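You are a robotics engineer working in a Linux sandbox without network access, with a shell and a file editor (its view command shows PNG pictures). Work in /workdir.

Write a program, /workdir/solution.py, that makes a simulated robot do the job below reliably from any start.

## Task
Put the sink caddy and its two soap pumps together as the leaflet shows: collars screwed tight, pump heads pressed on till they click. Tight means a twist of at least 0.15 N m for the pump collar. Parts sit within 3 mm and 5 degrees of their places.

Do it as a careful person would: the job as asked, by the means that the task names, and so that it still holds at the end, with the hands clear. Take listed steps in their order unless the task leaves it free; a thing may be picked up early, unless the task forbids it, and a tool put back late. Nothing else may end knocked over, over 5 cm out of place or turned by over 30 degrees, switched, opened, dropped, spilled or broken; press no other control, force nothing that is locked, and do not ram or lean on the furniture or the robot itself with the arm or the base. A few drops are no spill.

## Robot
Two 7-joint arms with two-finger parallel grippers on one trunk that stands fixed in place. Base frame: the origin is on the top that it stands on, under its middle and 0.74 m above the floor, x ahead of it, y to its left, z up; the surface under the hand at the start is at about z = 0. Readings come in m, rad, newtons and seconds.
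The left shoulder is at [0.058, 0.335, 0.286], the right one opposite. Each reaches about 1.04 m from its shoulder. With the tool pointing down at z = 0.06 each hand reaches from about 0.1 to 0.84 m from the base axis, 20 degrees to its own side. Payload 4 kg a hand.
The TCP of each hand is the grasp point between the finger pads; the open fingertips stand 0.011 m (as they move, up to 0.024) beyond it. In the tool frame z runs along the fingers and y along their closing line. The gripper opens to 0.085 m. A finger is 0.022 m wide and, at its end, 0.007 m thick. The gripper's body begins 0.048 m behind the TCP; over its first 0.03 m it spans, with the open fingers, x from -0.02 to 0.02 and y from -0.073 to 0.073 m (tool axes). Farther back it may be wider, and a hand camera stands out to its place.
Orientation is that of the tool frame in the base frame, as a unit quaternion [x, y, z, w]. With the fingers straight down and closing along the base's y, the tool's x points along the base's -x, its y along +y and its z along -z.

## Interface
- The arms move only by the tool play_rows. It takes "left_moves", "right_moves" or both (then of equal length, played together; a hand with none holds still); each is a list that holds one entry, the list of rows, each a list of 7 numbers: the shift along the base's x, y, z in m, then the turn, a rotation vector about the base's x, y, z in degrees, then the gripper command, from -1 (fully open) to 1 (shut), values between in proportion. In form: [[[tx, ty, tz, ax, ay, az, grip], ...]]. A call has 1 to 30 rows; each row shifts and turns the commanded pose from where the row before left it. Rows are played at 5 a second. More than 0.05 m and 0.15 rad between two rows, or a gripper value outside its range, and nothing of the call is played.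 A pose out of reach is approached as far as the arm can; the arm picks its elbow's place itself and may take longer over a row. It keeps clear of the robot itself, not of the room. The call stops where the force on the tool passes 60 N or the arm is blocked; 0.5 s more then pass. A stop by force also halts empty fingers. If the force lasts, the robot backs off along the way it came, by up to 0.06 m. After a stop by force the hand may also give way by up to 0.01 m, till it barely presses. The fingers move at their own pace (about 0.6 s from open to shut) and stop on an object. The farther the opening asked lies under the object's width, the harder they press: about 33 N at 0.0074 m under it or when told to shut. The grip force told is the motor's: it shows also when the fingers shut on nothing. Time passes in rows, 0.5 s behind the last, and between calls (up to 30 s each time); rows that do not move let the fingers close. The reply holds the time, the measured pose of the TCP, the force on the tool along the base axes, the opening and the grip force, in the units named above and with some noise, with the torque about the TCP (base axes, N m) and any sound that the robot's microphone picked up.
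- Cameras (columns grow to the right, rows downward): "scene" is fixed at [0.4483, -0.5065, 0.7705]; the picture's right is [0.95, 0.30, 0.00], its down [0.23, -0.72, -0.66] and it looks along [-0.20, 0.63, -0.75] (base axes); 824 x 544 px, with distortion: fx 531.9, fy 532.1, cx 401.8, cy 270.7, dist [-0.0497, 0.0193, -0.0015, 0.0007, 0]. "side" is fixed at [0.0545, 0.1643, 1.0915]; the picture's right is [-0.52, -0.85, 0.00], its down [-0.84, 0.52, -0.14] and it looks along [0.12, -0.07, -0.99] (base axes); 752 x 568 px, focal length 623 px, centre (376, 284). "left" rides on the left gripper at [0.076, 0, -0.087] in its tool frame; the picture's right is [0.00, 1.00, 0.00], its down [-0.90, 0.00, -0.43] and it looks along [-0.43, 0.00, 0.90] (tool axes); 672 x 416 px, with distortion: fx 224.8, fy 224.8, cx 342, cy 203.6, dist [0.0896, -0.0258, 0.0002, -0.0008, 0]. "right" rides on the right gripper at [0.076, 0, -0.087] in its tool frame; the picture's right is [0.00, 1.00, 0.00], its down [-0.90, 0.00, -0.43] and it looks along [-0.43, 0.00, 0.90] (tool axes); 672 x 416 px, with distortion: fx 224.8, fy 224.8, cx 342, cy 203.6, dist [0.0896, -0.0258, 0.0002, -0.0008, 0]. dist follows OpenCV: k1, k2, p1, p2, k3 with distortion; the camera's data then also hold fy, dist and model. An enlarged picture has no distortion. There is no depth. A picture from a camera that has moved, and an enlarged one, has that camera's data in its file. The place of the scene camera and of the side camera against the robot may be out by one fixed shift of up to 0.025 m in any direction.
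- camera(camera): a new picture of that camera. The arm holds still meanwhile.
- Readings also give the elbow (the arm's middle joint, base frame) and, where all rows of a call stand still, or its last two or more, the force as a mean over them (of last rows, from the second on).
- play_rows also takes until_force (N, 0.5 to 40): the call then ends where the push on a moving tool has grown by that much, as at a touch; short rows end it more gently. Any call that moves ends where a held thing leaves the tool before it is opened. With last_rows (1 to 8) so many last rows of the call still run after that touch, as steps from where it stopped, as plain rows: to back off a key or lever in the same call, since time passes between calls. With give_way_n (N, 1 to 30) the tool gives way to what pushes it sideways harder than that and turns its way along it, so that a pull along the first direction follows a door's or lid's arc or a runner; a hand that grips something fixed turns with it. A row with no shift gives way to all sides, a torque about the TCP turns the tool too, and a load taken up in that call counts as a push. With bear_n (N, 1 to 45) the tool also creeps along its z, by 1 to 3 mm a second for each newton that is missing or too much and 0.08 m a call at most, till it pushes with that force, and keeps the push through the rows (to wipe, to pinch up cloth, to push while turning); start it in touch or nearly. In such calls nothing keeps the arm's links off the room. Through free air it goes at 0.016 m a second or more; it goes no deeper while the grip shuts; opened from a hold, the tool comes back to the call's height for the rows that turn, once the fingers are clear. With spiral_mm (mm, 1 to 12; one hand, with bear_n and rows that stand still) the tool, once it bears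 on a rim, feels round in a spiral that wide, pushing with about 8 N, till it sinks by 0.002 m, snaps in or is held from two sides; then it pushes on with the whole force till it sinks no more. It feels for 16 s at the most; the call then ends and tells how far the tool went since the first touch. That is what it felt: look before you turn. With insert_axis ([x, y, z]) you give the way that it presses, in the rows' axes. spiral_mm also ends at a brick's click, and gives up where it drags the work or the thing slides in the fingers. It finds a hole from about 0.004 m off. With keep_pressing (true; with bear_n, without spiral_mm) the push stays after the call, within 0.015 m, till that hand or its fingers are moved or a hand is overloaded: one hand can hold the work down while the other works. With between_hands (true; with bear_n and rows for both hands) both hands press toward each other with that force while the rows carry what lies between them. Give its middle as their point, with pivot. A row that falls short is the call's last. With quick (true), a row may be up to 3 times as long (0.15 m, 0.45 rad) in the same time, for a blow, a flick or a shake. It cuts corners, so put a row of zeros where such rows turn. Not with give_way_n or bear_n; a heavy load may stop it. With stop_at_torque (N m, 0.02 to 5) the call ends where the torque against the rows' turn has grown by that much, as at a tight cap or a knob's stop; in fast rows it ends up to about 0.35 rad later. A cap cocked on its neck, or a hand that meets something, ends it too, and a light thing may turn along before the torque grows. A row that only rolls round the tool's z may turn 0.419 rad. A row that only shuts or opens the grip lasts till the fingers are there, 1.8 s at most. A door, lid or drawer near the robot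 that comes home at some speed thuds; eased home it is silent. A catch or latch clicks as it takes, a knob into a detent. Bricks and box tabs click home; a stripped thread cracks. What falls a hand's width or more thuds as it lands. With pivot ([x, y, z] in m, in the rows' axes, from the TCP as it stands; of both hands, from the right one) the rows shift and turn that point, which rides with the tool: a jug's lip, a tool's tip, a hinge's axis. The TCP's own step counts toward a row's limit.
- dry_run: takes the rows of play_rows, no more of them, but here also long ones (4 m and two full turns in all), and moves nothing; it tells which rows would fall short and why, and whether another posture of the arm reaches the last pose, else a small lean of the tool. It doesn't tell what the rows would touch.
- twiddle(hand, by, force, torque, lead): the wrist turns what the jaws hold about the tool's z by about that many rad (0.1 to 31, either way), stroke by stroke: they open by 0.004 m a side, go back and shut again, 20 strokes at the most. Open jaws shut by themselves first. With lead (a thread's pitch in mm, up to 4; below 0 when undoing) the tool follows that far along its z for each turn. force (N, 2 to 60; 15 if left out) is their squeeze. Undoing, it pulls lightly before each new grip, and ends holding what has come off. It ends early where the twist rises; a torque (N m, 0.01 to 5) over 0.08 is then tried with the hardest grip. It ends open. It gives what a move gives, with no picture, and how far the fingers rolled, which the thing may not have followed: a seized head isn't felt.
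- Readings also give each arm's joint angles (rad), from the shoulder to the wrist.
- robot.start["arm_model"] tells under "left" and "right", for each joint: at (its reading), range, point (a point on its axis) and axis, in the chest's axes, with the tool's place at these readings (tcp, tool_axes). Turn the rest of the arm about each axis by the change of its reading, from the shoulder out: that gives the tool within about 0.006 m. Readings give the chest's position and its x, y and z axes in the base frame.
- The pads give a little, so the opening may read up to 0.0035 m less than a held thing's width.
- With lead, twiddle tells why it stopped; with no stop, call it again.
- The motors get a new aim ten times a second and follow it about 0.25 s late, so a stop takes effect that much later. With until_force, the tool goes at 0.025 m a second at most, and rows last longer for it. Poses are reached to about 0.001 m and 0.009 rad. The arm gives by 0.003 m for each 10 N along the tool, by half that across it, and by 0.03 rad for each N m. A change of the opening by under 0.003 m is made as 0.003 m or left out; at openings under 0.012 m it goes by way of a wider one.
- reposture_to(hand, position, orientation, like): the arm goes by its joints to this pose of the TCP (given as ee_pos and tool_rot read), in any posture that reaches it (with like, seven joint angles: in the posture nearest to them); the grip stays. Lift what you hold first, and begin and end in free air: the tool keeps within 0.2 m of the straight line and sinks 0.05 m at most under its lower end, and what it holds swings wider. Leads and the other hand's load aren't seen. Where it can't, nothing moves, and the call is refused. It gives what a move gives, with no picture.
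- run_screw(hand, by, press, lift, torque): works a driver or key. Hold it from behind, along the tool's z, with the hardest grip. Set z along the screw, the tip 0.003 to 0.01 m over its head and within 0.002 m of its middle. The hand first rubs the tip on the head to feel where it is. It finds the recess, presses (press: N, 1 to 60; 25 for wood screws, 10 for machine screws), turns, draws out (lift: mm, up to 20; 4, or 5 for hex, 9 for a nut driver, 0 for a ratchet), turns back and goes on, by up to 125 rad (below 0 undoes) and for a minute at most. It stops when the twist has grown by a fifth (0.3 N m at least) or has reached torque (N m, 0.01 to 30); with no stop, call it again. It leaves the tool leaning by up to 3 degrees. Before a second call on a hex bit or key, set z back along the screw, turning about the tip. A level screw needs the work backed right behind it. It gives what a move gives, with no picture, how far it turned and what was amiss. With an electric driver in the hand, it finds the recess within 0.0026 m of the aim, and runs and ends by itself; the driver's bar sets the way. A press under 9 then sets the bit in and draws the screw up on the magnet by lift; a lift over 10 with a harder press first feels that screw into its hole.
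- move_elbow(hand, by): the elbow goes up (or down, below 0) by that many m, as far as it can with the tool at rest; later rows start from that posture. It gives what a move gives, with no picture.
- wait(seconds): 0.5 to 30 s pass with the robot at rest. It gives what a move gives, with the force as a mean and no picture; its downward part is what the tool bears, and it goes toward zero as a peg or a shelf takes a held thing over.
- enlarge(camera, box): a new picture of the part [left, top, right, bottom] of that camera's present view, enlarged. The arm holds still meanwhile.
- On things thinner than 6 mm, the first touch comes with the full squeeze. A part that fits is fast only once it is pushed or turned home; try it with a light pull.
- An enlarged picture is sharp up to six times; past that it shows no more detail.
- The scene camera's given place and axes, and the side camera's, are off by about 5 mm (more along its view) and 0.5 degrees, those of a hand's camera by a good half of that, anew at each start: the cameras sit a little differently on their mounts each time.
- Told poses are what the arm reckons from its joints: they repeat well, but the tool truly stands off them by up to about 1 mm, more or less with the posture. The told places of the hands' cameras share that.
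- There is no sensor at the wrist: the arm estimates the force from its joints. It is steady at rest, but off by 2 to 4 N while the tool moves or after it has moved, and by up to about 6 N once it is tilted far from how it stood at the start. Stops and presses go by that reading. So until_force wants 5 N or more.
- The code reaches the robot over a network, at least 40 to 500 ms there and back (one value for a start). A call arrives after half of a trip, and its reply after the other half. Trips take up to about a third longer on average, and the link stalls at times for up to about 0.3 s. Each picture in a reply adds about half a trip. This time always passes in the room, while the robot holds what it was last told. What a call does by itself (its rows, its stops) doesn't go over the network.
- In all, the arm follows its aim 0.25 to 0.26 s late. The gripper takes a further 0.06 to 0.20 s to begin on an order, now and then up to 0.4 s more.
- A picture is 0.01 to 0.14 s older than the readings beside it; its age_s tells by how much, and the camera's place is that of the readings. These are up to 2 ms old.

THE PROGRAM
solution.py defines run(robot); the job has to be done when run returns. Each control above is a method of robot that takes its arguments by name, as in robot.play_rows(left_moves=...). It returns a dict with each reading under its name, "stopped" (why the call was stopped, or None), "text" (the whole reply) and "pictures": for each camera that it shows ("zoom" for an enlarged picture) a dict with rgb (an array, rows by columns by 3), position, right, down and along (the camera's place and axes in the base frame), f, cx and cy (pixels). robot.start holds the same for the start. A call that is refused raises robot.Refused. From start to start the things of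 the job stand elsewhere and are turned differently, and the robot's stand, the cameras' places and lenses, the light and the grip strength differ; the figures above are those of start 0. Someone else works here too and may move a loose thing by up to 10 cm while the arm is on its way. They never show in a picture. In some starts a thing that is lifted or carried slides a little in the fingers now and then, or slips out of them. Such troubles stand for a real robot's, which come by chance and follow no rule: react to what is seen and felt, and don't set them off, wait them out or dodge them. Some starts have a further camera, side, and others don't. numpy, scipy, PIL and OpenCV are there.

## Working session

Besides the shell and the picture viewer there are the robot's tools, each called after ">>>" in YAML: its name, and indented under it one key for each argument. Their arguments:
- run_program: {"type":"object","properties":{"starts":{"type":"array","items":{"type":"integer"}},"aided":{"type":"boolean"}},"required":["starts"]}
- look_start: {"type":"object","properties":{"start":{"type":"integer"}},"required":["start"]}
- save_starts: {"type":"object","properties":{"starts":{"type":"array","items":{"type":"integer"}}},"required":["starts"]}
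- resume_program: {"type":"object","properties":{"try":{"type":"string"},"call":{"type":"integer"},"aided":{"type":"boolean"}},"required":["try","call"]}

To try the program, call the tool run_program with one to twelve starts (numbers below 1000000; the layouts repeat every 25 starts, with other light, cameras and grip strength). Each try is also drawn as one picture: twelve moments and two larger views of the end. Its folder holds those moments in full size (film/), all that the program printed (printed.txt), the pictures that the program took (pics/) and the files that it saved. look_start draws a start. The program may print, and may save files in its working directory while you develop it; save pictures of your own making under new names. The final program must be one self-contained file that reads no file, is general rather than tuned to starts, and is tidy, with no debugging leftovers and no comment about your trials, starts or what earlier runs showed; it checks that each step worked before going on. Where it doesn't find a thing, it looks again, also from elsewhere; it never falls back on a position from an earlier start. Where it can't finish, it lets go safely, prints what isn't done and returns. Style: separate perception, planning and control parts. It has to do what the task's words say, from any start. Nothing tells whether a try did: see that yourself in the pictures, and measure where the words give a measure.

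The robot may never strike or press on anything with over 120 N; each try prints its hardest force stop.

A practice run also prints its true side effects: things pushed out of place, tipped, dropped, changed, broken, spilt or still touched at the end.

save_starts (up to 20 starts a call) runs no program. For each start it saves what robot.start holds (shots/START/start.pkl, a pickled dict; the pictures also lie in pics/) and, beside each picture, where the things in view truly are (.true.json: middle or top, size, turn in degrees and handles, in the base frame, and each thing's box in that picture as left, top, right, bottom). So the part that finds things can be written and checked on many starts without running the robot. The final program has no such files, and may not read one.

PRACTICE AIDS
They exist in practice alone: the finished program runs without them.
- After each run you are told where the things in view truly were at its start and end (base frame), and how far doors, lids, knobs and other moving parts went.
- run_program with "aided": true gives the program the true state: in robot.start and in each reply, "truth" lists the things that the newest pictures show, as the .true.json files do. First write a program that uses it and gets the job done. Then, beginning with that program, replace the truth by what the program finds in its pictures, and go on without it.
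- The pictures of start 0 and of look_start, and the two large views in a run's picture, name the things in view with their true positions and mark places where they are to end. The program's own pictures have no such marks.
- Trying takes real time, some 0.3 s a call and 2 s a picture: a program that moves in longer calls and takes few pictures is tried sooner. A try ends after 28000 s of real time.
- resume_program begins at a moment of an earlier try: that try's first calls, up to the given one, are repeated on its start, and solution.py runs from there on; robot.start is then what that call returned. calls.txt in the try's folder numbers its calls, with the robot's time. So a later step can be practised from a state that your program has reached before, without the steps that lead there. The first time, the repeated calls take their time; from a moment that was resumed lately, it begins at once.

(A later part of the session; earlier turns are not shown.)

```bash
cd /workdir; cat src/75_job.py
```

```text
# ======================================================================================
# The job
# ======================================================================================

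class Job:
    """Works through the leaflet, checks each step, and sets right what goes wrong on the way."""

    ATTEMPTS = 10

    def __init__(self, robot):
        self.robot = robot
        self.arms = [Arm(robot, side) for side in ("left", "right")]
        self.world = World([arm.kinematics.shoulder for arm in self.arms], Room(), kit())
        self.planner = Planner(self.world, self.arms)
        self.eyes = Eyes(robot, self.arms, self.world)
        self.inspector = Inspector(self.eyes, self.world)
        self.hands = Handling(self.world, self.planner, self.eyes, self.inspector)
        self.survey = Survey(self.world, self.planner, self.eyes)
        self.caddy, = self.world.of_shape(CADDY)
        self.steps = leaflet(self.caddy)

    @property
    def holder(self):
        return next((arm for arm in self.arms if arm.held), None)

    @property
    def lost(self):
        """The parts whose place is unknown and does not follow from that of a carrier."""
        held = [arm.held for arm in self.arms]
        return [part for part in self.world.parts if not part.known and not part.carrier and part not in held]

    # ---- looking ----

    def look(self, arm, fallen):
        """Looks for the lost parts from where a hand is."""
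        if not arm.held and (arm.squeeze == -1 or np.isfinite(self.planner.strain(arm, [arm.pose], WIDEST_OPENING)[0])):
            arm.set_opening(WIDEST_OPENING)
            if arm not in self.eyes.calibrated:
                self.eyes.calibrate(arm)
        for part in self.lost:
            for seat, carrier in self.seats_near(part):
                if not part.known:
                    self.inspector.look_into(arm, part, seat, carrier)
        self.survey.note(self.inspector.look_for(arm, self.lost, fallen))

    def seats_near(self, part):
        """The empty seats, each with its carrier, that are near to where a lost part last was."""
        stand, = self.world.of_shape(STAND)
        seats = [(stand.pose @ seat, stand) for shape, seat in STAND_SEATS if shape is part.shape]
        seats += [(step.seat if step.shape is COLLAR else step.home, step.carrier) for step in self.steps
                  if step.shape is part.shape is not SPRING and all(lower.part for lower in step.below)]
        taken = [other.pose.p for other in self.world.of_shape(part.shape) if other.known]
        return [(seat, carrier) for seat, carrier in seats
                if carrier.known and math.dist(seat.p[:2], part.pose.p[:2]) < 0.06 and self.world.room.field is not None
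                and all(math.dist(seat.p[:2], p[:2]) > 0.01 for p in taken)]

    def look_from_elsewhere(self, interest, wanted, fallen, least=5.0):
        """Takes the best new view that an arm can get to; tells whether there was one."""
        for arm, pose in itertools.islice(self.survey.best_views(interest, wanted, least), 6):
            with contextlib.suppress(OutOfReach):
                self.hands.travel(arm, pose)
                self.look(arm, fallen)
                return True
        return False

    def explore(self):
        """Finds the parts and maps what else stands around them."""
        for arm in self.arms:
            self.look(arm, fallen=False)
        for wanted in (2, 4):
            while self.lost and self.look_from_elsewhere(1.0, wanted, fallen=wanted > 2, least=10 / wanted):
                pass
        if self.lost:
            raise Trouble("not found: " + ", ".join(part.shape.name for part in self.lost))
        while self.look_from_elsewhere(ramp(self.survey.distance_from(self.world.parts), 0.28, 0.14), 2, False, least=12):
            pass
        self.world.room.carve(self.world.placed)

    def search(self):
        """Looks for lost parts, first around where they last were and then all over the table."""
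        self.survey.begin_anew()
        self.inspector.begin_anew()
        self.look(self.planner.working or self.arms[0], fallen=True)
        for reach, wanted, views in ((0.12, 3, 4), (0.35, 2, 5), (2.0, 2, 8)):
            for _ in range(views):
                interest = self.lost and np.exp(-(self.survey.distance_from(self.lost) / reach) ** 2)
                if not self.lost or not self.look_from_elsewhere(interest, wanted, fallen=True, least=1.0):
                    break
        self.world.room.carve(self.world.placed)
        for spring, step in itertools.product(self.lost, self.steps):
            if spring.shape is step.shape is SPRING and not step.part and math.dist(step.seat.p[:2], spring.pose.p[:2]) < 0.02:
                spring.carrier = step.carrier
                self.world.move(spring, step.home)
        if self.lost:
            raise Trouble("not found again: " + ", ".join(part.shape.name for part in self.lost))

    # ---- the steps ----

    def place_caddy(self):
        """Chooses the caddy's front, and moves the caddy if the arms cannot work well where it stands."""
        self.put_aside()
        for arm in self.arms:
            self.planner.parking(arm)
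        site = Site(self.planner)
        cost, pose = site.as_it_stands()
        if cost > site.GOOD + 2:
            pick, berth = site.elsewhere(cost - 1)
            if pick:
                self.hands.take(self.caddy, pick)
                self.hands.set_down(pick.arm, [berth])
                cost, pose = site.as_it_stands()
        self.world.move(self.caddy, pose)

    def shift(self, part, pick, stop):
        """Takes a part and puts it down elsewhere on the table."""
        self.hands.take(part, pick)
        self.hands.set_down(pick.arm, itertools.chain([stop], self.planner.resting_places(part.shape, stop.pose.p)))

    def make_room(self):
        self.put_aside()
        for move in Site(self.planner).clearances():
            self.shift(*move)

    def spares(self, step):
        """The parts that may serve for a step; one that is stuck in the step's seat has to be the one."""
        fitted = [other.part for other in self.steps]
        parts = [part for part in self.world.of_shape(step.shape) if part not in fitted]
        return [part for part in parts if part.carrier is step.carrier] or parts

    def fetch(self, step):
        """Takes a part for the step into a hand that can fit it, by way of the table if need be."""
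        parts = self.spares(step)
        for _ in range(4):
            part, (pick, _) = min(((part, self.planner.best_pick(part, step.berth)) for part in parts), key=lambda x: x[1][1])
            if pick:
                return self.hands.take(part, pick)
            for part in parts:
                pick, stop = self.planner.detour(part, step.berth, self.planner.picks(part))
                if pick:
                    self.shift(part, pick, stop)
                    break
            else:
                break
        self.inspector.give_up(parts[0])
        raise Trouble(f"no hand can get at the {step.name}")

    def put_aside(self):
        arm = self.holder
        if arm:
            self.hands.set_down(arm, self.planner.resting_places(arm.held.shape, arm.pose.p))

    def perform(self, step):
        """Fits a step's part, unless it has dropped into its seat, and finishes it."""
        if self.holder and self.holder.held.shape is not step.shape:
            self.put_aside()
        step.part = step.part or next((part for part in self.spares(step) if part.carrier and step.holds(part)), None)
        if not step.part:
            if not self.holder:
                self.fetch(step)
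            try:
                self.hands.fit(self.holder, step)
            except Blocked:
                self.hands.withdraw()
                self.put_aside()
                raise
            self.hands.confirm(step)
        if step.shape is COLLAR:
            self.hands.screw(step)
            self.hands.confirm(step)
        if step.shape is HEAD and not step.is_home:
            self.hands.straighten(step)
            self.hands.confirm(step)
        if not step.is_home:
            raise Trouble(f"the {step.name} is not right home")
        step.done = True

    def next_step(self):
        """Does the first step that is not done, which may be one whose part has left its seat again."""
        for step in self.steps:
            if step.part and not step.part.carrier:
                step.part, step.done = None, False
        self.perform(next(step for step in self.steps if not step.done))

    def persist(self, action):
        """Repeats an action until it has worked, looking first for whatever has gone astray."""
        for _ in range(self.ATTEMPTS):
            try:
                self.hands.withdraw()
                if self.lost:
                    self.search()
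                return action()
            except (Trouble, self.robot.Refused) as trouble:
                print(f"Setback: {trouble}.")
                if isinstance(trouble, Slipped):
                    self.arms[0].rest(2)
        raise Trouble("too many setbacks")

    def carry_out(self):
        self.explore()
        self.persist(self.place_caddy)
        self.persist(self.make_room)
        for _ in range(2 * len(self.steps)):
            if not all(step.done for step in self.steps):
                self.persist(self.next_step)

    def stand_clear(self):
        """Puts down whatever is still held and takes both hands away."""
        for action in (self.hands.withdraw, self.put_aside, self.hands.withdraw,
                       *(functools.partial(self.hands.park, arm) for arm in self.arms)):
            with contextlib.suppress(Trouble, self.robot.Refused):
                action()


def run(robot):
    job = Job(robot)
    try:
        job.carry_out()
    except (Trouble, robot.Refused) as trouble:
        print(f"Cannot go on: {trouble}.")
    job.stand_clear()
    undone = [step.name for step in job.steps if not step.done]
    print("Not done: " + ", ".join(undone) if undone else "All steps are done.")
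```

```bash
cd /workdir; cat src/50_eyes.py src/73_handling.py
```

```text
# ======================================================================================
# Perception: taking pictures and telling what they show
# ======================================================================================

class Eyes:
    """Takes pictures with the hand cameras and marks where the robot itself is in the way."""

    def __init__(self, robot, arms, world):
        self.robot, self.arms, self.world = robot, arms, world
        pictures = robot.start["pictures"]
        self.lenses = {arm: Picture(pictures[arm.side]) for arm in arms}
        self.mounts = {arm: arm.pose.inverse() @ self.lenses[arm].camera for arm in arms}
        self.tones = {arm: Scan(self.develop(pictures[arm.side], arm)).usual for arm in arms}
        self.calibrated = set()
        for name in sorted(set(pictures) - {arm.side for arm in arms}):
            world.room.add(Scan(self.develop(pictures[name])), exact=False)

    def calibrate(self, arm):
        """Finds how the camera really sits on the hand, from the pads of the open fingers."""
        pictures = [self.close(arm, arm.pose.apply(PAD_EDGES * [1, side, 1]), 0.012, masked=False) for side in (-1, 1)]
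        belief = Belief(arm.pose, arm.pose @ Pose(self.mounts[arm].p), [0.003] * 3, [0.35] * 3)
        match = best_match(BRUSH, belief, pictures, tolerance=0.0007, outline=PadOutline)
        if match.support > 0.65:
            self.mounts[arm] = match.pose.inverse() @ arm.pose @ self.mounts[arm]
            self.calibrated.add(arm)

    def robot_solids(self, viewer=None):
        """Corner points of convex solids that together cover the robot and what it holds."""
        balls = [(np.add(MAST[0], s * np.subtract(MAST[1], MAST[0])), MAST[2] + 0.01) for s in np.linspace(0, 1, 30)]
        solids = [solid.corners() for solid in TRUNK.solids]
        for arm in self.arms:
            shoulder, own = arm.kinematics.shoulder, arm is viewer
            balls += [(shoulder * [1, 1, s], LINK_RADIUS + 0.008) for s in np.linspace(0.1, 1, 8)] + [(shoulder, 0.08)]
            centres, radii, _ = Planner.body(arm, arm.joints[None], arm.opening, tool=arm.pose)
            balls += [(c, r + (0.001 if own else 0.008)) for c, r in zip(centres[0], radii)
                      if not own or r > 0.05 or (r < 0.021 and (c - arm.pose.p) @ arm.pose.R[:, 0] < 0.02)]
            if arm.held:
                solids += [(arm.carried.apply(hull)[:, None] + 0.002 * BALL).reshape(-1, 3) for hull in arm.held.shape.hulls]
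        return solids + [centre + radius * BALL for centre, radius in balls]

    def develop(self, data, arm=None, masked=True):
        picture = Picture(data, arm and arm.pose @ self.mounts[arm])
        if masked:
            picture.hidden = grown(picture.covered_by(self.robot_solids(arm)), 2)
        return picture

    def scan(self, arm):
        """A wide picture, sorted by colour, which also goes into the map of the room."""
        scan = Scan(self.develop(self.robot.camera(camera=arm.side)["pictures"][arm.side], arm), self.tones[arm])
        self.world.room.add(scan)
        return scan

    def where(self, arm, points, tool=None):
        """Pixels of points in the wide picture that the hand's camera would take from this tool pose."""
        return self.lenses[arm].project(points, (tool or arm.pose) @ self.mounts[arm])

    def close(self, arm, points, margin=0.01, masked=True):
        """An enlarged picture that takes in these points with a margin in metres, or None if out of view."""
        lens = self.lenses[arm]
        pixels = self.where(arm, (np.reshape(points, (-1, 1, 3)) + margin * BALL).reshape(-1, 3))
        pixels = pixels[pixels[:, 0] > -9e3]
        if not len(pixels) or not lens.inside(pixels.mean(0), 4):
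            return None
        low, high = np.maximum(pixels.min(0), 0), np.minimum(pixels.max(0), lens.size)
        half = lens.size / 2 * np.clip(((high - low) / lens.size).max(), 1 / 7, 1)
        middle = np.clip((low + high) / 2, half, lens.size - half)
        box = np.rint(np.r_[middle - half, middle + half]).astype(int).tolist()
        return self.develop(self.robot.enlarge(camera=arm.side, box=box)["pictures"]["zoom"], arm, masked)


class Inspector:
    """Tells from pictures what lies where, and keeps the world up to date."""

    SURE = 0.5
    SEEN = 0.3
    LEAN = {BARREL: 1.0, PLUNGER: 2.0, COLLAR: 1.0, HEAD: 1.0, BRUSH: 1.0}

    def __init__(self, eyes, world):
        self.eyes, self.world = eyes, world
        self.rejected, self.phantoms = [], []

    def begin_anew(self):
        """Gives all sightings a new chance, but those that were once believed and then given up."""
        self.rejected = list(self.phantoms)

    def give_up(self, part):
        """Stops believing that a part is where it was taken to be. What it sits in is doubted first."""
        sighting = Sighting(part.shape, part.pose)
        if part.carrier and not any(sighting.is_like(phantom) for phantom in self.phantoms):
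            self.world.lose(part.carriers[-1])
        else:
            self.world.detach(part)
        self.phantoms.append(sighting)

    def neighbours(self, point, besides=()):
        """The parts that may hide something at this point."""
        return [part for part in self.world.placed
                if part not in besides and np.linalg.norm(part.middle - point) < part.shape.extent + 0.12]

    def spots_in(self, picture, spacing):
        """Points of the table that a picture shows steeply enough."""
        steps = np.arange(-0.55, 0.55, spacing)
        spots = np.stack(np.meshgrid(steps, steps, [0]), -1).reshape(-1, 3) + picture.camera.p * [1, 1, 0]
        spots = spots[(unit(picture.camera.p - spots)[:, 2] > 0.6) & picture.inside(picture.project(spots))]
        return spots[self.world.room.at(self.world.room.table, spots)]

    def worth_a_look(self, sighting):
        refusals = sum(sighting.is_like(earlier) for earlier in self.rejected)
        return refusals < 2 and self.world.robot_distance(sighting.middle) > 0

    def bear_out(self, arm, sighting, **leeway):
        """The exact pose of a sighted part if a closer look shows that it is one, else None."""
        shape = sighting.shape
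        picture = self.eyes.close(arm, sighting.pose.apply(shape.corners), 0.015)
        if not picture:
            return None
        belief = Belief.resting(shape, sighting.pose, **leeway)
        match = best_match(shape, belief, [picture], self.neighbours(sighting.middle), max(0.0012, shape.extent / 40))
        if match.support > self.SURE and match.views[0][1].share_in_view > 0.55:
            return match.pose
        self.rejected.append(sighting)
        return None

    def look_into(self, arm, part, seat, carrier):
        """Looks whether a lost part has dropped into a seat."""
        sighting = Sighting(part.shape, seat)
        pose = self.worth_a_look(sighting) and self.bear_out(arm, sighting, slack=0.002, lean=1.5, height=0.003)
        if pose:
            part.carrier = carrier
            self.world.move(part, pose)

    def identify(self, arm, scan, parts, fallen):
        """Gives like parts the poses that a wide picture suggests and a closer look bears out."""
        shape = self.world.with_riders(parts[0])
        rests = shape.rests if fallen else shape.rests[:1]
        spots = self.spots_in(scan.picture, 0.004 if shape.extent < 0.06 else 0.007)
        looks = len(parts) + len(rests) + 1
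        for sighting in sorted((s for rest in rests for s in sightings(scan, shape, rest, spots)), key=lambda s: -s.score):
            taken = any(part.distance(sighting.middle) < 0.004 for part in self.world.placed)
            if parts and looks and not taken and self.worth_a_look(sighting):
                looks -= 1
                pose = self.bear_out(arm, sighting, slack=max(0.004, shape.extent / 20))
                if pose:
                    self.world.move(parts.pop(), pose)

    def look_for(self, arm, parts, fallen):
        """Looks in a wide picture for these parts, standing or also `fallen` over; gives that picture."""
        scan = self.eyes.scan(arm)
        for shape in dict.fromkeys(part.shape for part in parts):
            self.identify(arm, scan, [part for part in parts if part.shape is shape], fallen)
        return scan.picture

    def measure(self, part, pictures, slack=0.003, height=0.001, least=SEEN):
        """Fits a part near where it is believed to be. Tells whether the last picture shows it there,
        and gives None if that picture cannot tell."""
        others = self.neighbours(part.middle, [part])
        if not pictures[-1] or Outline(part.shape, part.pose, pictures[-1], others).crisp.sum() < 15:
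            return None
        belief = Belief.resting(part.shape, part.pose, slack, self.LEAN.get(part.shape, 0.2) if part.carrier else 0.2, height)
        match = best_match(part.shape, belief, [picture for picture in pictures if picture], others)
        if match.supports.get(pictures[-1], 0) < least:
            return False
        self.world.move(part, match.pose)
        return True

    def measure_held(self, arm):
        """Finds how the held part sits between the fingers, where it may have slid."""
        shape, pose = arm.held.shape, arm.carried
        picture = self.eyes.close(arm, pose.apply(shape.corners), 0.01, masked=False)
        tip, y = fingertip(shape.width), shape.width / 2 - 0.0005
        pads = [Block((-0.011, y, tip - 0.04), (0.011, y + 0.02, tip)).hull() * [1, side, 1] for side in (-1, 1)]
        picture.hidden = picture.covered_by([arm.pose.apply(pad) for pad in pads])
        grip, sideways = arm.pose @ Pose(pad_centre(shape)), 0.0005 + 0.004 * abs(arm.pose.R[2, 0])
        firm = best_match(shape, Belief(pose, grip, [0.0004, 0.0002, 0.0006], [0.2, 0.4, 0.5]), [picture], tries=1)
        slid = best_match(shape, Belief(pose, grip, [sideways, 0.0002, 0.0045], [0.2, 2.0, 0.5]), [picture])
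        match = slid if slid.support > firm.support + 0.05 else firm
        if match.support > self.SEEN:
            arm.in_hand = arm.pose.inverse() @ match.pose


# ======================================================================================
# Control: taking, fitting and leaving parts
# ======================================================================================

class Blocked(Trouble):
    """The held part would not go into its seat."""


class Handling:
    """The robot's skills, each guided by sight and checked by touch."""

    PECKS = (0.0, 0.0, 0.0015, -0.0015, 0.003, -0.003)
    TIGHT = 0.25
    THREAD_LEAD = 3

    def __init__(self, world, planner, eyes, inspector):
        self.world, self.planner, self.eyes, self.inspector = world, planner, eyes, inspector
        self.parked, self.dock = set(), None

    # ---- getting about ----

    def travel(self, arm, goal):
        self.parked.discard(arm)
        route = self.planner.route(arm, goal)
        try:
            if route is None:
                raise OutOfReach(f"the {arm.side} arm has no free way there")
            arm.follow(route, goal)
        except OutOfReach:
            self.planner.refuse(arm, goal)
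            raise

    def park(self, arm):
        for pose in () if arm in self.parked else self.planner.parking(arm):
            with contextlib.suppress(OutOfReach):
                self.travel(arm, pose)
                self.parked.add(arm)
                return

    def enter(self, dock):
        """Brings the hand over a dock, with the other arm out of its way."""
        self.park(self.planner.other(dock.arm))
        self.planner.working = dock.arm
        self.travel(dock.arm, dock.hover)
        self.dock = dock

    def rise_to(self, height):
        """Draws the hand out along its dock's way, slowly while it is close to the seat."""
        dock, arm = self.dock, self.dock.arm
        straight = dock.above(min(height, dock.depth)).p[2] - arm.pose.p[2]
        if straight > 0.001:
            arm.move(arm.pose.raised(straight), step=0.012)
        if height > dock.depth:
            arm.move(dock.above(height))

    def withdraw(self):
        """Brings the hand back to free air from the dock that it is at."""
        if self.dock:
            if not self.dock.arm.held and self.dock.arm.squeeze == 1:
                self.dock.arm.set_opening(self.dock.shape.width + RELEASE_PLAY)
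            self.rise_to(self.dock.rise)
            self.dock = None

    # ---- aiming ----

    def clear_view(self, part):
        """The height over the dock from which the camera sees the part's top past the fingertips."""
        tips = self.dock.tool.apply(pad_centre(part.shape))[2] - 0.008
        return min(part.corners[:, 2].max() - tips + 0.012 + 0.85 * part.shape.width, self.dock.rise)

    def sight(self, part, earlier=(), **leeway):
        """Measures a part from a close picture and any earlier ones, and gives them all."""
        arm = self.dock.arm
        pictures = [*earlier, self.eyes.close(arm, part.exposed)]
        if self.inspector.measure(part, pictures, 0.0015 if any(earlier) else 0.003, **leeway) is False:
            self.planner.refuse(arm, self.dock.hover)
            self.inspector.give_up(part)
            raise Trouble(f"the {part.shape.name} is not where it was")
        return pictures

    def reach_for(self, part, dock, opening):
        """Lowers the open hand around a part."""
        arm = dock.arm
        arm.set_opening(opening)
        self.enter(dock)
        pictures = self.sight(part)
        dock.follow(part.pose)
        arm.move(dock.above(self.clear_view(part)))
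        self.sight(part, pictures, least=0.42)
        dock.follow(part.pose)
        over = max(part.corners[:, 2].max() - dock.tool.apply(pad_centre(part.shape))[2] + 0.016, 0.01)
        arm.settle(dock.above(over))
        if arm.feel(dock.above(min(over, dock.depth)), dock.tool, force=8, step=0.005):
            self.planner.refuse(arm, dock.tool)
            raise Trouble(f"the fingers met something beside the {part.shape.name}")

    def grip(self, part):
        dock, arm = self.dock, self.dock.arm
        arm.set_opening(0)
        if abs(arm.opening - part.shape.width) > 0.004:
            self.planner.refuse(arm, dock.tool)
            raise Trouble(f"the fingers did not close on the {part.shape.name}")
        arm.held, arm.in_hand = part, dock.in_hand.shifted((dock.tool.p - arm.pose.p) @ arm.pose.R * [1, 0, 1])
        part.known, part.carrier, arm.sounds = False, None, ""

    def release(self, pose, carrier=None):
        part = self.dock.arm.let_go()
        part.carrier = carrier
        self.world.move(part, pose)
        self.dock.arm.set_opening(part.shape.width + RELEASE_PLAY)
        return part

    # ---- taking and leaving ----

    def take(self, part, dock):
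        self.reach_for(part, dock, part.shape.width + FINGER_PLAY)
        self.grip(part)
        self.withdraw()

    def bring(self, arm, berth):
        """Carries the held part over a berth; tells whether the arm can leave it there."""
        docks = self.planner.puts(arm, arm.in_hand, berth)
        if docks:
            self.enter(docks[0])
        return bool(docks)

    def check_hold(self, pose):
        """Aims the held part at a pose, as it sits in the fingers now. A spring's coils would mislead the fit."""
        arm = self.dock.arm
        if arm.held.shape is not SPRING:
            self.inspector.measure_held(arm)
        self.dock.reseat(pose, arm.in_hand)

    def set_down(self, arm, berths):
        """Leaves the held part on the table, at the first of the berths that the arm can reach."""
        berth = next((berth for berth in berths if self.bring(arm, berth)), None)
        if not berth:
            raise Trouble(f"there is no room to put the {arm.held.shape.name} down")
        self.check_hold(berth.pose)
        arm.move(self.dock.above(0.02), step=0.02)
        arm.feel(self.dock.above(-0.003 if berth.shape is SPRING else -0.008))
        self.release(berth.pose)
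        self.withdraw()

    def aim_at(self, step):
        """Measures the step's guide from beside the held part and from right over it."""
        dock, arm, guide = self.dock, self.dock.arm, step.guide.part
        aside = dock.hover.shifted(-0.035 * heading(math.atan2(*(dock.tool.R @ [0.076, 0, -0.1])[1::-1])))
        self.rise_to(dock.rise)
        if guide.shape is not CADDY and np.isfinite(self.planner.strain(arm, [aside], arm.opening, arm.load)[0]):
            arm.move(aside)
        pictures = {part: self.sight(part) for part in dict.fromkeys([step.carrier, guide])}
        dock.reseat(step.seat, arm.in_hand)
        arm.move(dock.above(step.depth + 0.045))
        for part, earlier in pictures.items():
            self.sight(part, earlier)
        self.check_hold(step.seat)

    def fit(self, arm, step):
        """Puts the held part into its seat, trying a little to either side where it catches."""
        if not self.bring(arm, step.berth):
            raise Blocked(f"the {step.name} cannot be fitted as it is held")
        way_in = {SPRING: self.drop_in, COLLAR: self.slip_over, HEAD: self.press_on}.get(step.shape, self.slide_in)
        for peck in self.PECKS:
            self.aim_at(step)
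            self.dock.reseat(step.seat.shifted(peck * np.cross(UP, arm.pose.R[:, 1])), arm.in_hand)
            if way_in(step):
                pose = upright(arm.carried.p, self.dock.pose.yaw)
                step.part = self.release(step.home if step.shape in (SPRING, HEAD, CUP) else pose, step.carrier)
                return
        self.planner.refuse(arm, self.dock.tool)
        raise Blocked(f"the {step.name} does not go in")

    def lower(self, start, end, **touch):
        """Feels down between two heights over the seat, and gives the height at which the part has stopped."""
        dock, arm = self.dock, self.dock.arm
        if start:
            arm.settle(dock.above(start))
        arm.feel(arm.pose.raised(dock.above(end).p[2] - arm.pose.p[2]), **touch)
        return arm.carried.p[2] - dock.pose.p[2]

    def slide_in(self, step):
        """For a part that goes in until it stands, or until the hand has no room to follow it."""
        end = 0.0 if step.sinks else -0.01
        left = self.lower(step.depth + 0.006, end, step=0.003)
        if left < -0.009 and step.shape is PLUNGER:
            for spring in self.world.family(step.carrier)[1:]:
                self.world.detach(spring)
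            raise Blocked(f"there is no spring under the {step.name}")
        if left > 0.005 and step.guide.shape is CADDY:
            self.dock.arm.wiggle_in()
            left = self.lower(None, end, step=0.003)
        return left < 0.005

    def drop_in(self, step):
        """For the spring, which is let go once it is well inside the barrel; any touch means that it is not."""
        dock, arm = self.dock, self.dock.arm
        arm.settle(dock.above(step.depth + 0.014))
        return not arm.feel(dock.tool, force=5, step=0.002)

    def slip_over(self, step):
        """For the collar: over the plunger's rod first, and then onto the bottle's neck."""
        dock, arm = self.dock, self.dock.arm
        if self.lower(step.depth + 0.006, 0.018, step=0.003) > 0.021:
            return False
        dock.reseat(Pose([*step.carrier.top[:2], dock.pose.p[2]], dock.pose.R), arm.in_hand)
        return self.lower(0.012, -0.006, step=0.002) < 0.0035

    def press_on(self, step):
        """For the head, which goes onto the rod and is pressed till it clicks."""
        if self.lower(step.depth + 0.006, 0.0, step=0.002) > 0.0105:
            return False
        self.press_home()
        return True

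    def press_home(self):
        arm = self.dock.arm
        for force in (18, 26):
            if "snap" not in arm.sounds:
                arm.feel(arm.pose.raised(-0.018), force=force, step=0.001)

    # ---- finishing ----

    def confirm(self, step):
        """Looks, while drawing back, whether a part sits in its seat. A spring is out of sight there."""
        part, seen = step.part, None
        for height in () if part.shape is SPRING else (self.clear_view(part), self.dock.rise):
            self.rise_to(height)
            seen = self.inspector.measure(part, [self.eyes.close(self.dock.arm, part.exposed)], 0.002, height=0.003)
            if seen:
                break
        self.withdraw()
        if seen is False:
            self.world.detach(part)
        if seen is False or not step.holds(part):
            step.part = None
            raise Trouble(f"the {step.name} is not in its seat")

    def straighten(self, step):
        """Takes hold of a head where it sits, turns its spout to the front and presses it home."""
        head = step.part
        dock, _ = self.planner.best_pick(head, step.berth)
        if not dock:
            raise Trouble(f"no hand can get at the {step.name}")
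        self.reach_for(head, dock, HEAD.width + FINGER_PLAY)
        self.grip(head)
        arm = dock.arm
        dock.reseat(Pose(dock.pose.p, turn(UP, step.home.yaw - dock.pose.yaw) @ dock.pose.R), arm.in_hand)
        arm.settle(dock.tool)
        if dock.pose.p[2] > step.home.p[2] + 0.002:
            self.press_home()
        self.release(step.home, step.carrier)

    def screw(self, step):
        """Turns a collar, stroke by stroke, until it is tight."""
        collar = step.part
        dock, stroke = min((self.planner.stroke(arm, collar, SCREWING_OPENING) for arm in self.planner.arms),
                           key=lambda choice: choice[0].cost + 0.3 * (choice[0].arm is not self.planner.working))
        if not np.isfinite(dock.cost):
            raise Trouble(f"no hand can turn the {step.name}")
        arm = dock.arm
        self.reach_for(collar, dock, SCREWING_OPENING)
        start = Pose([*dock.tool.p[:2], step.carrier.top[2] + fingertip(COLLAR.width)], dock.tool.R)
        turned = 0.0
        while turned < 10 * math.pi:
            rolled, stopped = arm.twist(stroke, self.TIGHT, self.THREAD_LEAD)
            turned += rolled
            if stopped:
                break
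            arm.roll(-rolled)
            arm.settle(start)
        self.dock.tool = arm.pose
        if not stopped or "torque" not in stopped:
            raise Trouble(f"the {step.name} does not get tight: {stopped}")
        self.world.move(collar, collar.pose.raised(step.home.p[2] - collar.pose.p[2]))
```

```bash
cd /workdir; cat lg.sh; ls runs/022_start25 | head; W=220 ./lg.sh 022_start25 600 700 | grep -v bear_out | tail -70
```

```text
#!/bin/bash
# lg.sh RUN [from call] [to call] : compact log
f=$(ls -d runs/$1*)/log.txt
awk -v a=${2:-0} -v b=${3:-99999} '($3+0>=a && $3+0<=b) || $3 !~ /^[0-9]+$/' $f | cut -c12- | sed -e 's/  */ /g' -e 's/stopped: stopped in row [0-9]* ([a-z]* hand): /STOP /' -e 's/the force on the tool changed by as much as was asked[^{]*/touch /' | cut -c1-${W:-150}
calls.txt
film
film.png
log.txt
pics
printed.txt
rec
room.png
solution.py
 649 1275 dock get cup right [ 0.2066 0.3807 -0.0002] tilt -15 cost 0.8
 651 1278 m178 measure cup sup ['0.74'] change 1.0 1.8 -0.1 -0.0 -0.0 0.0 err 0.8 0.8 -0.3 yaw 0.0 tilt 0.1/0
 653 1280 m179 measure cup sup ['0.74', '0.40'] change -0.0 -0.0 0.1 -0.0 0.0 0.0 err 0.8 0.8 -0.3 yaw 0.0 tilt 0.1/0
 653 1280 PRINT Setback: the cup is not where it was.
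 656 1284 scan p198 right [0.2078 0.3796 0.1923]
 657 1284 carved 28 (array([1., 0., 0.]), np.float64(0.73))
 657 1284 STEP cup
 658 1300 dock get cup right [0.2058 0.3833 0.0471] tilt 45 cost 1.5
 658 1300 PRINT Setback: the right arm has no free way there.
 658 1300 STEP cup
 658 1300 Traceback (most recent call last):
ution.py", line 2568, in run
un(T)
~~^^^
ution.py", line 2445, in run
ry_out()
~~~~~~^^
ution.py", line 2432, in carry_out
rsist(self.next_step)
~~~~~^^^^^^^^^^^^^^^^
ution.py", line 2419, in persist
action()
ution.py", line 2410, in next_step
rform(next(step for step in self.steps if not step.done))
~~~~~^^^^^^^^^^^^^^^^^^^^^^^^^^^^^^^^^^^^^^^^^^^^^^^^^^^^
ution.py", line 2514, in <lambda>
etattr(cls, name); setattr(cls, name, lambda *a, **k: f(old, *a, **k))
 ~^^^^^^^^^^^^^^
ution.py", line 2549, in _
EP", step.name); return old(self, step)
 ~~~^^^^^^^^^^^^
ution.py", line 2387, in perform
tch(step)
~~~^^^^^^
ution.py", line 2362, in fetch
pick, _) = min(((part, self.planner.best_pick(part, step.berth)) for part in parts), key=lambda x: x[1][1])
 ~~~^^^^^^^^^^^^^^^^^^^^^^^^^^^^^^^^^^^^^^^^^^^^^^^^^^^^^^^^^^^^^^^^^^^^^^^^^^^^^^^^^^^^^^^^^^^^^
ution.py", line 2362, in <genexpr>
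pick, _) = min(((part, self.planner.best_pick(part, step.berth)) for part in parts), key=lambda x: x[1][1])
 ~~~~~~~~~~~~~~~~~~~~~~^^^^^^^^^^^^^^^^^^
ution.py", line 1425, in best_pick
k in picks or self.picks(part):
 ~~~~~~~~~~^^^^^^
ution.py", line 1399, in picks
sorted((dock for arm in self.arms for dock in self.picks_by(arm, part)), key=lambda dock: dock.cost)
ution.py", line 1399, in <genexpr>
sorted((dock for arm in self.arms for dock in self.picks_by(arm, part)), key=lambda dock: dock.cost)
 ~~~~~~~~~~~~~^^^^^^^^^^^
ution.py", line 1413, in picks_by
self.rate(docks, FINGER_PLAY, (part,))
~~~~~~~~~^^^^^^^^^^^^^^^^^^^^^^^^^^^^^
ution.py", line 1381, in rate
 passing(docks, 0, 1)
ution.py", line 1377, in passing
k, cost in zip(docks, self.strain(arm, poses, opening, ignore=ignore) if docks else ()):
 ~~~~~~~~~~~^^^^^^^^^^^^^^^^^^^^^^^^^^^^^^^^^^^^
ution.py", line 1348, in strain
 = arm.kinematics.inverse(p, R)
 ~~~~~~~~~~~~~~~~~~~~~~^^^^^^
ution.py", line 162, in inverse
 self._approach(q, p, R, [0, 1, 3, 4, 5, 6])
ution.py", line 152, in _approach
 np.c_[p - at, Rotation.from_matrix(R @ axes_now.transpose(0, 2, 1)).as_rotvec()]
 ~~~~~~~~~~~~~~~~~~~~^^^^^^^^^^^^^^^^^^^^^^^^^^^^^^^^^
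py/spatial/transform/_rotation.pyx", line 1143, in scipy.spatial.transform._rotation.Rotation.from_matrix
 Non-positive determinant (left-handed or null coordinate frame) in rotation matrix 0: [[0. 0. 0.]

].

 658 1300 END
```

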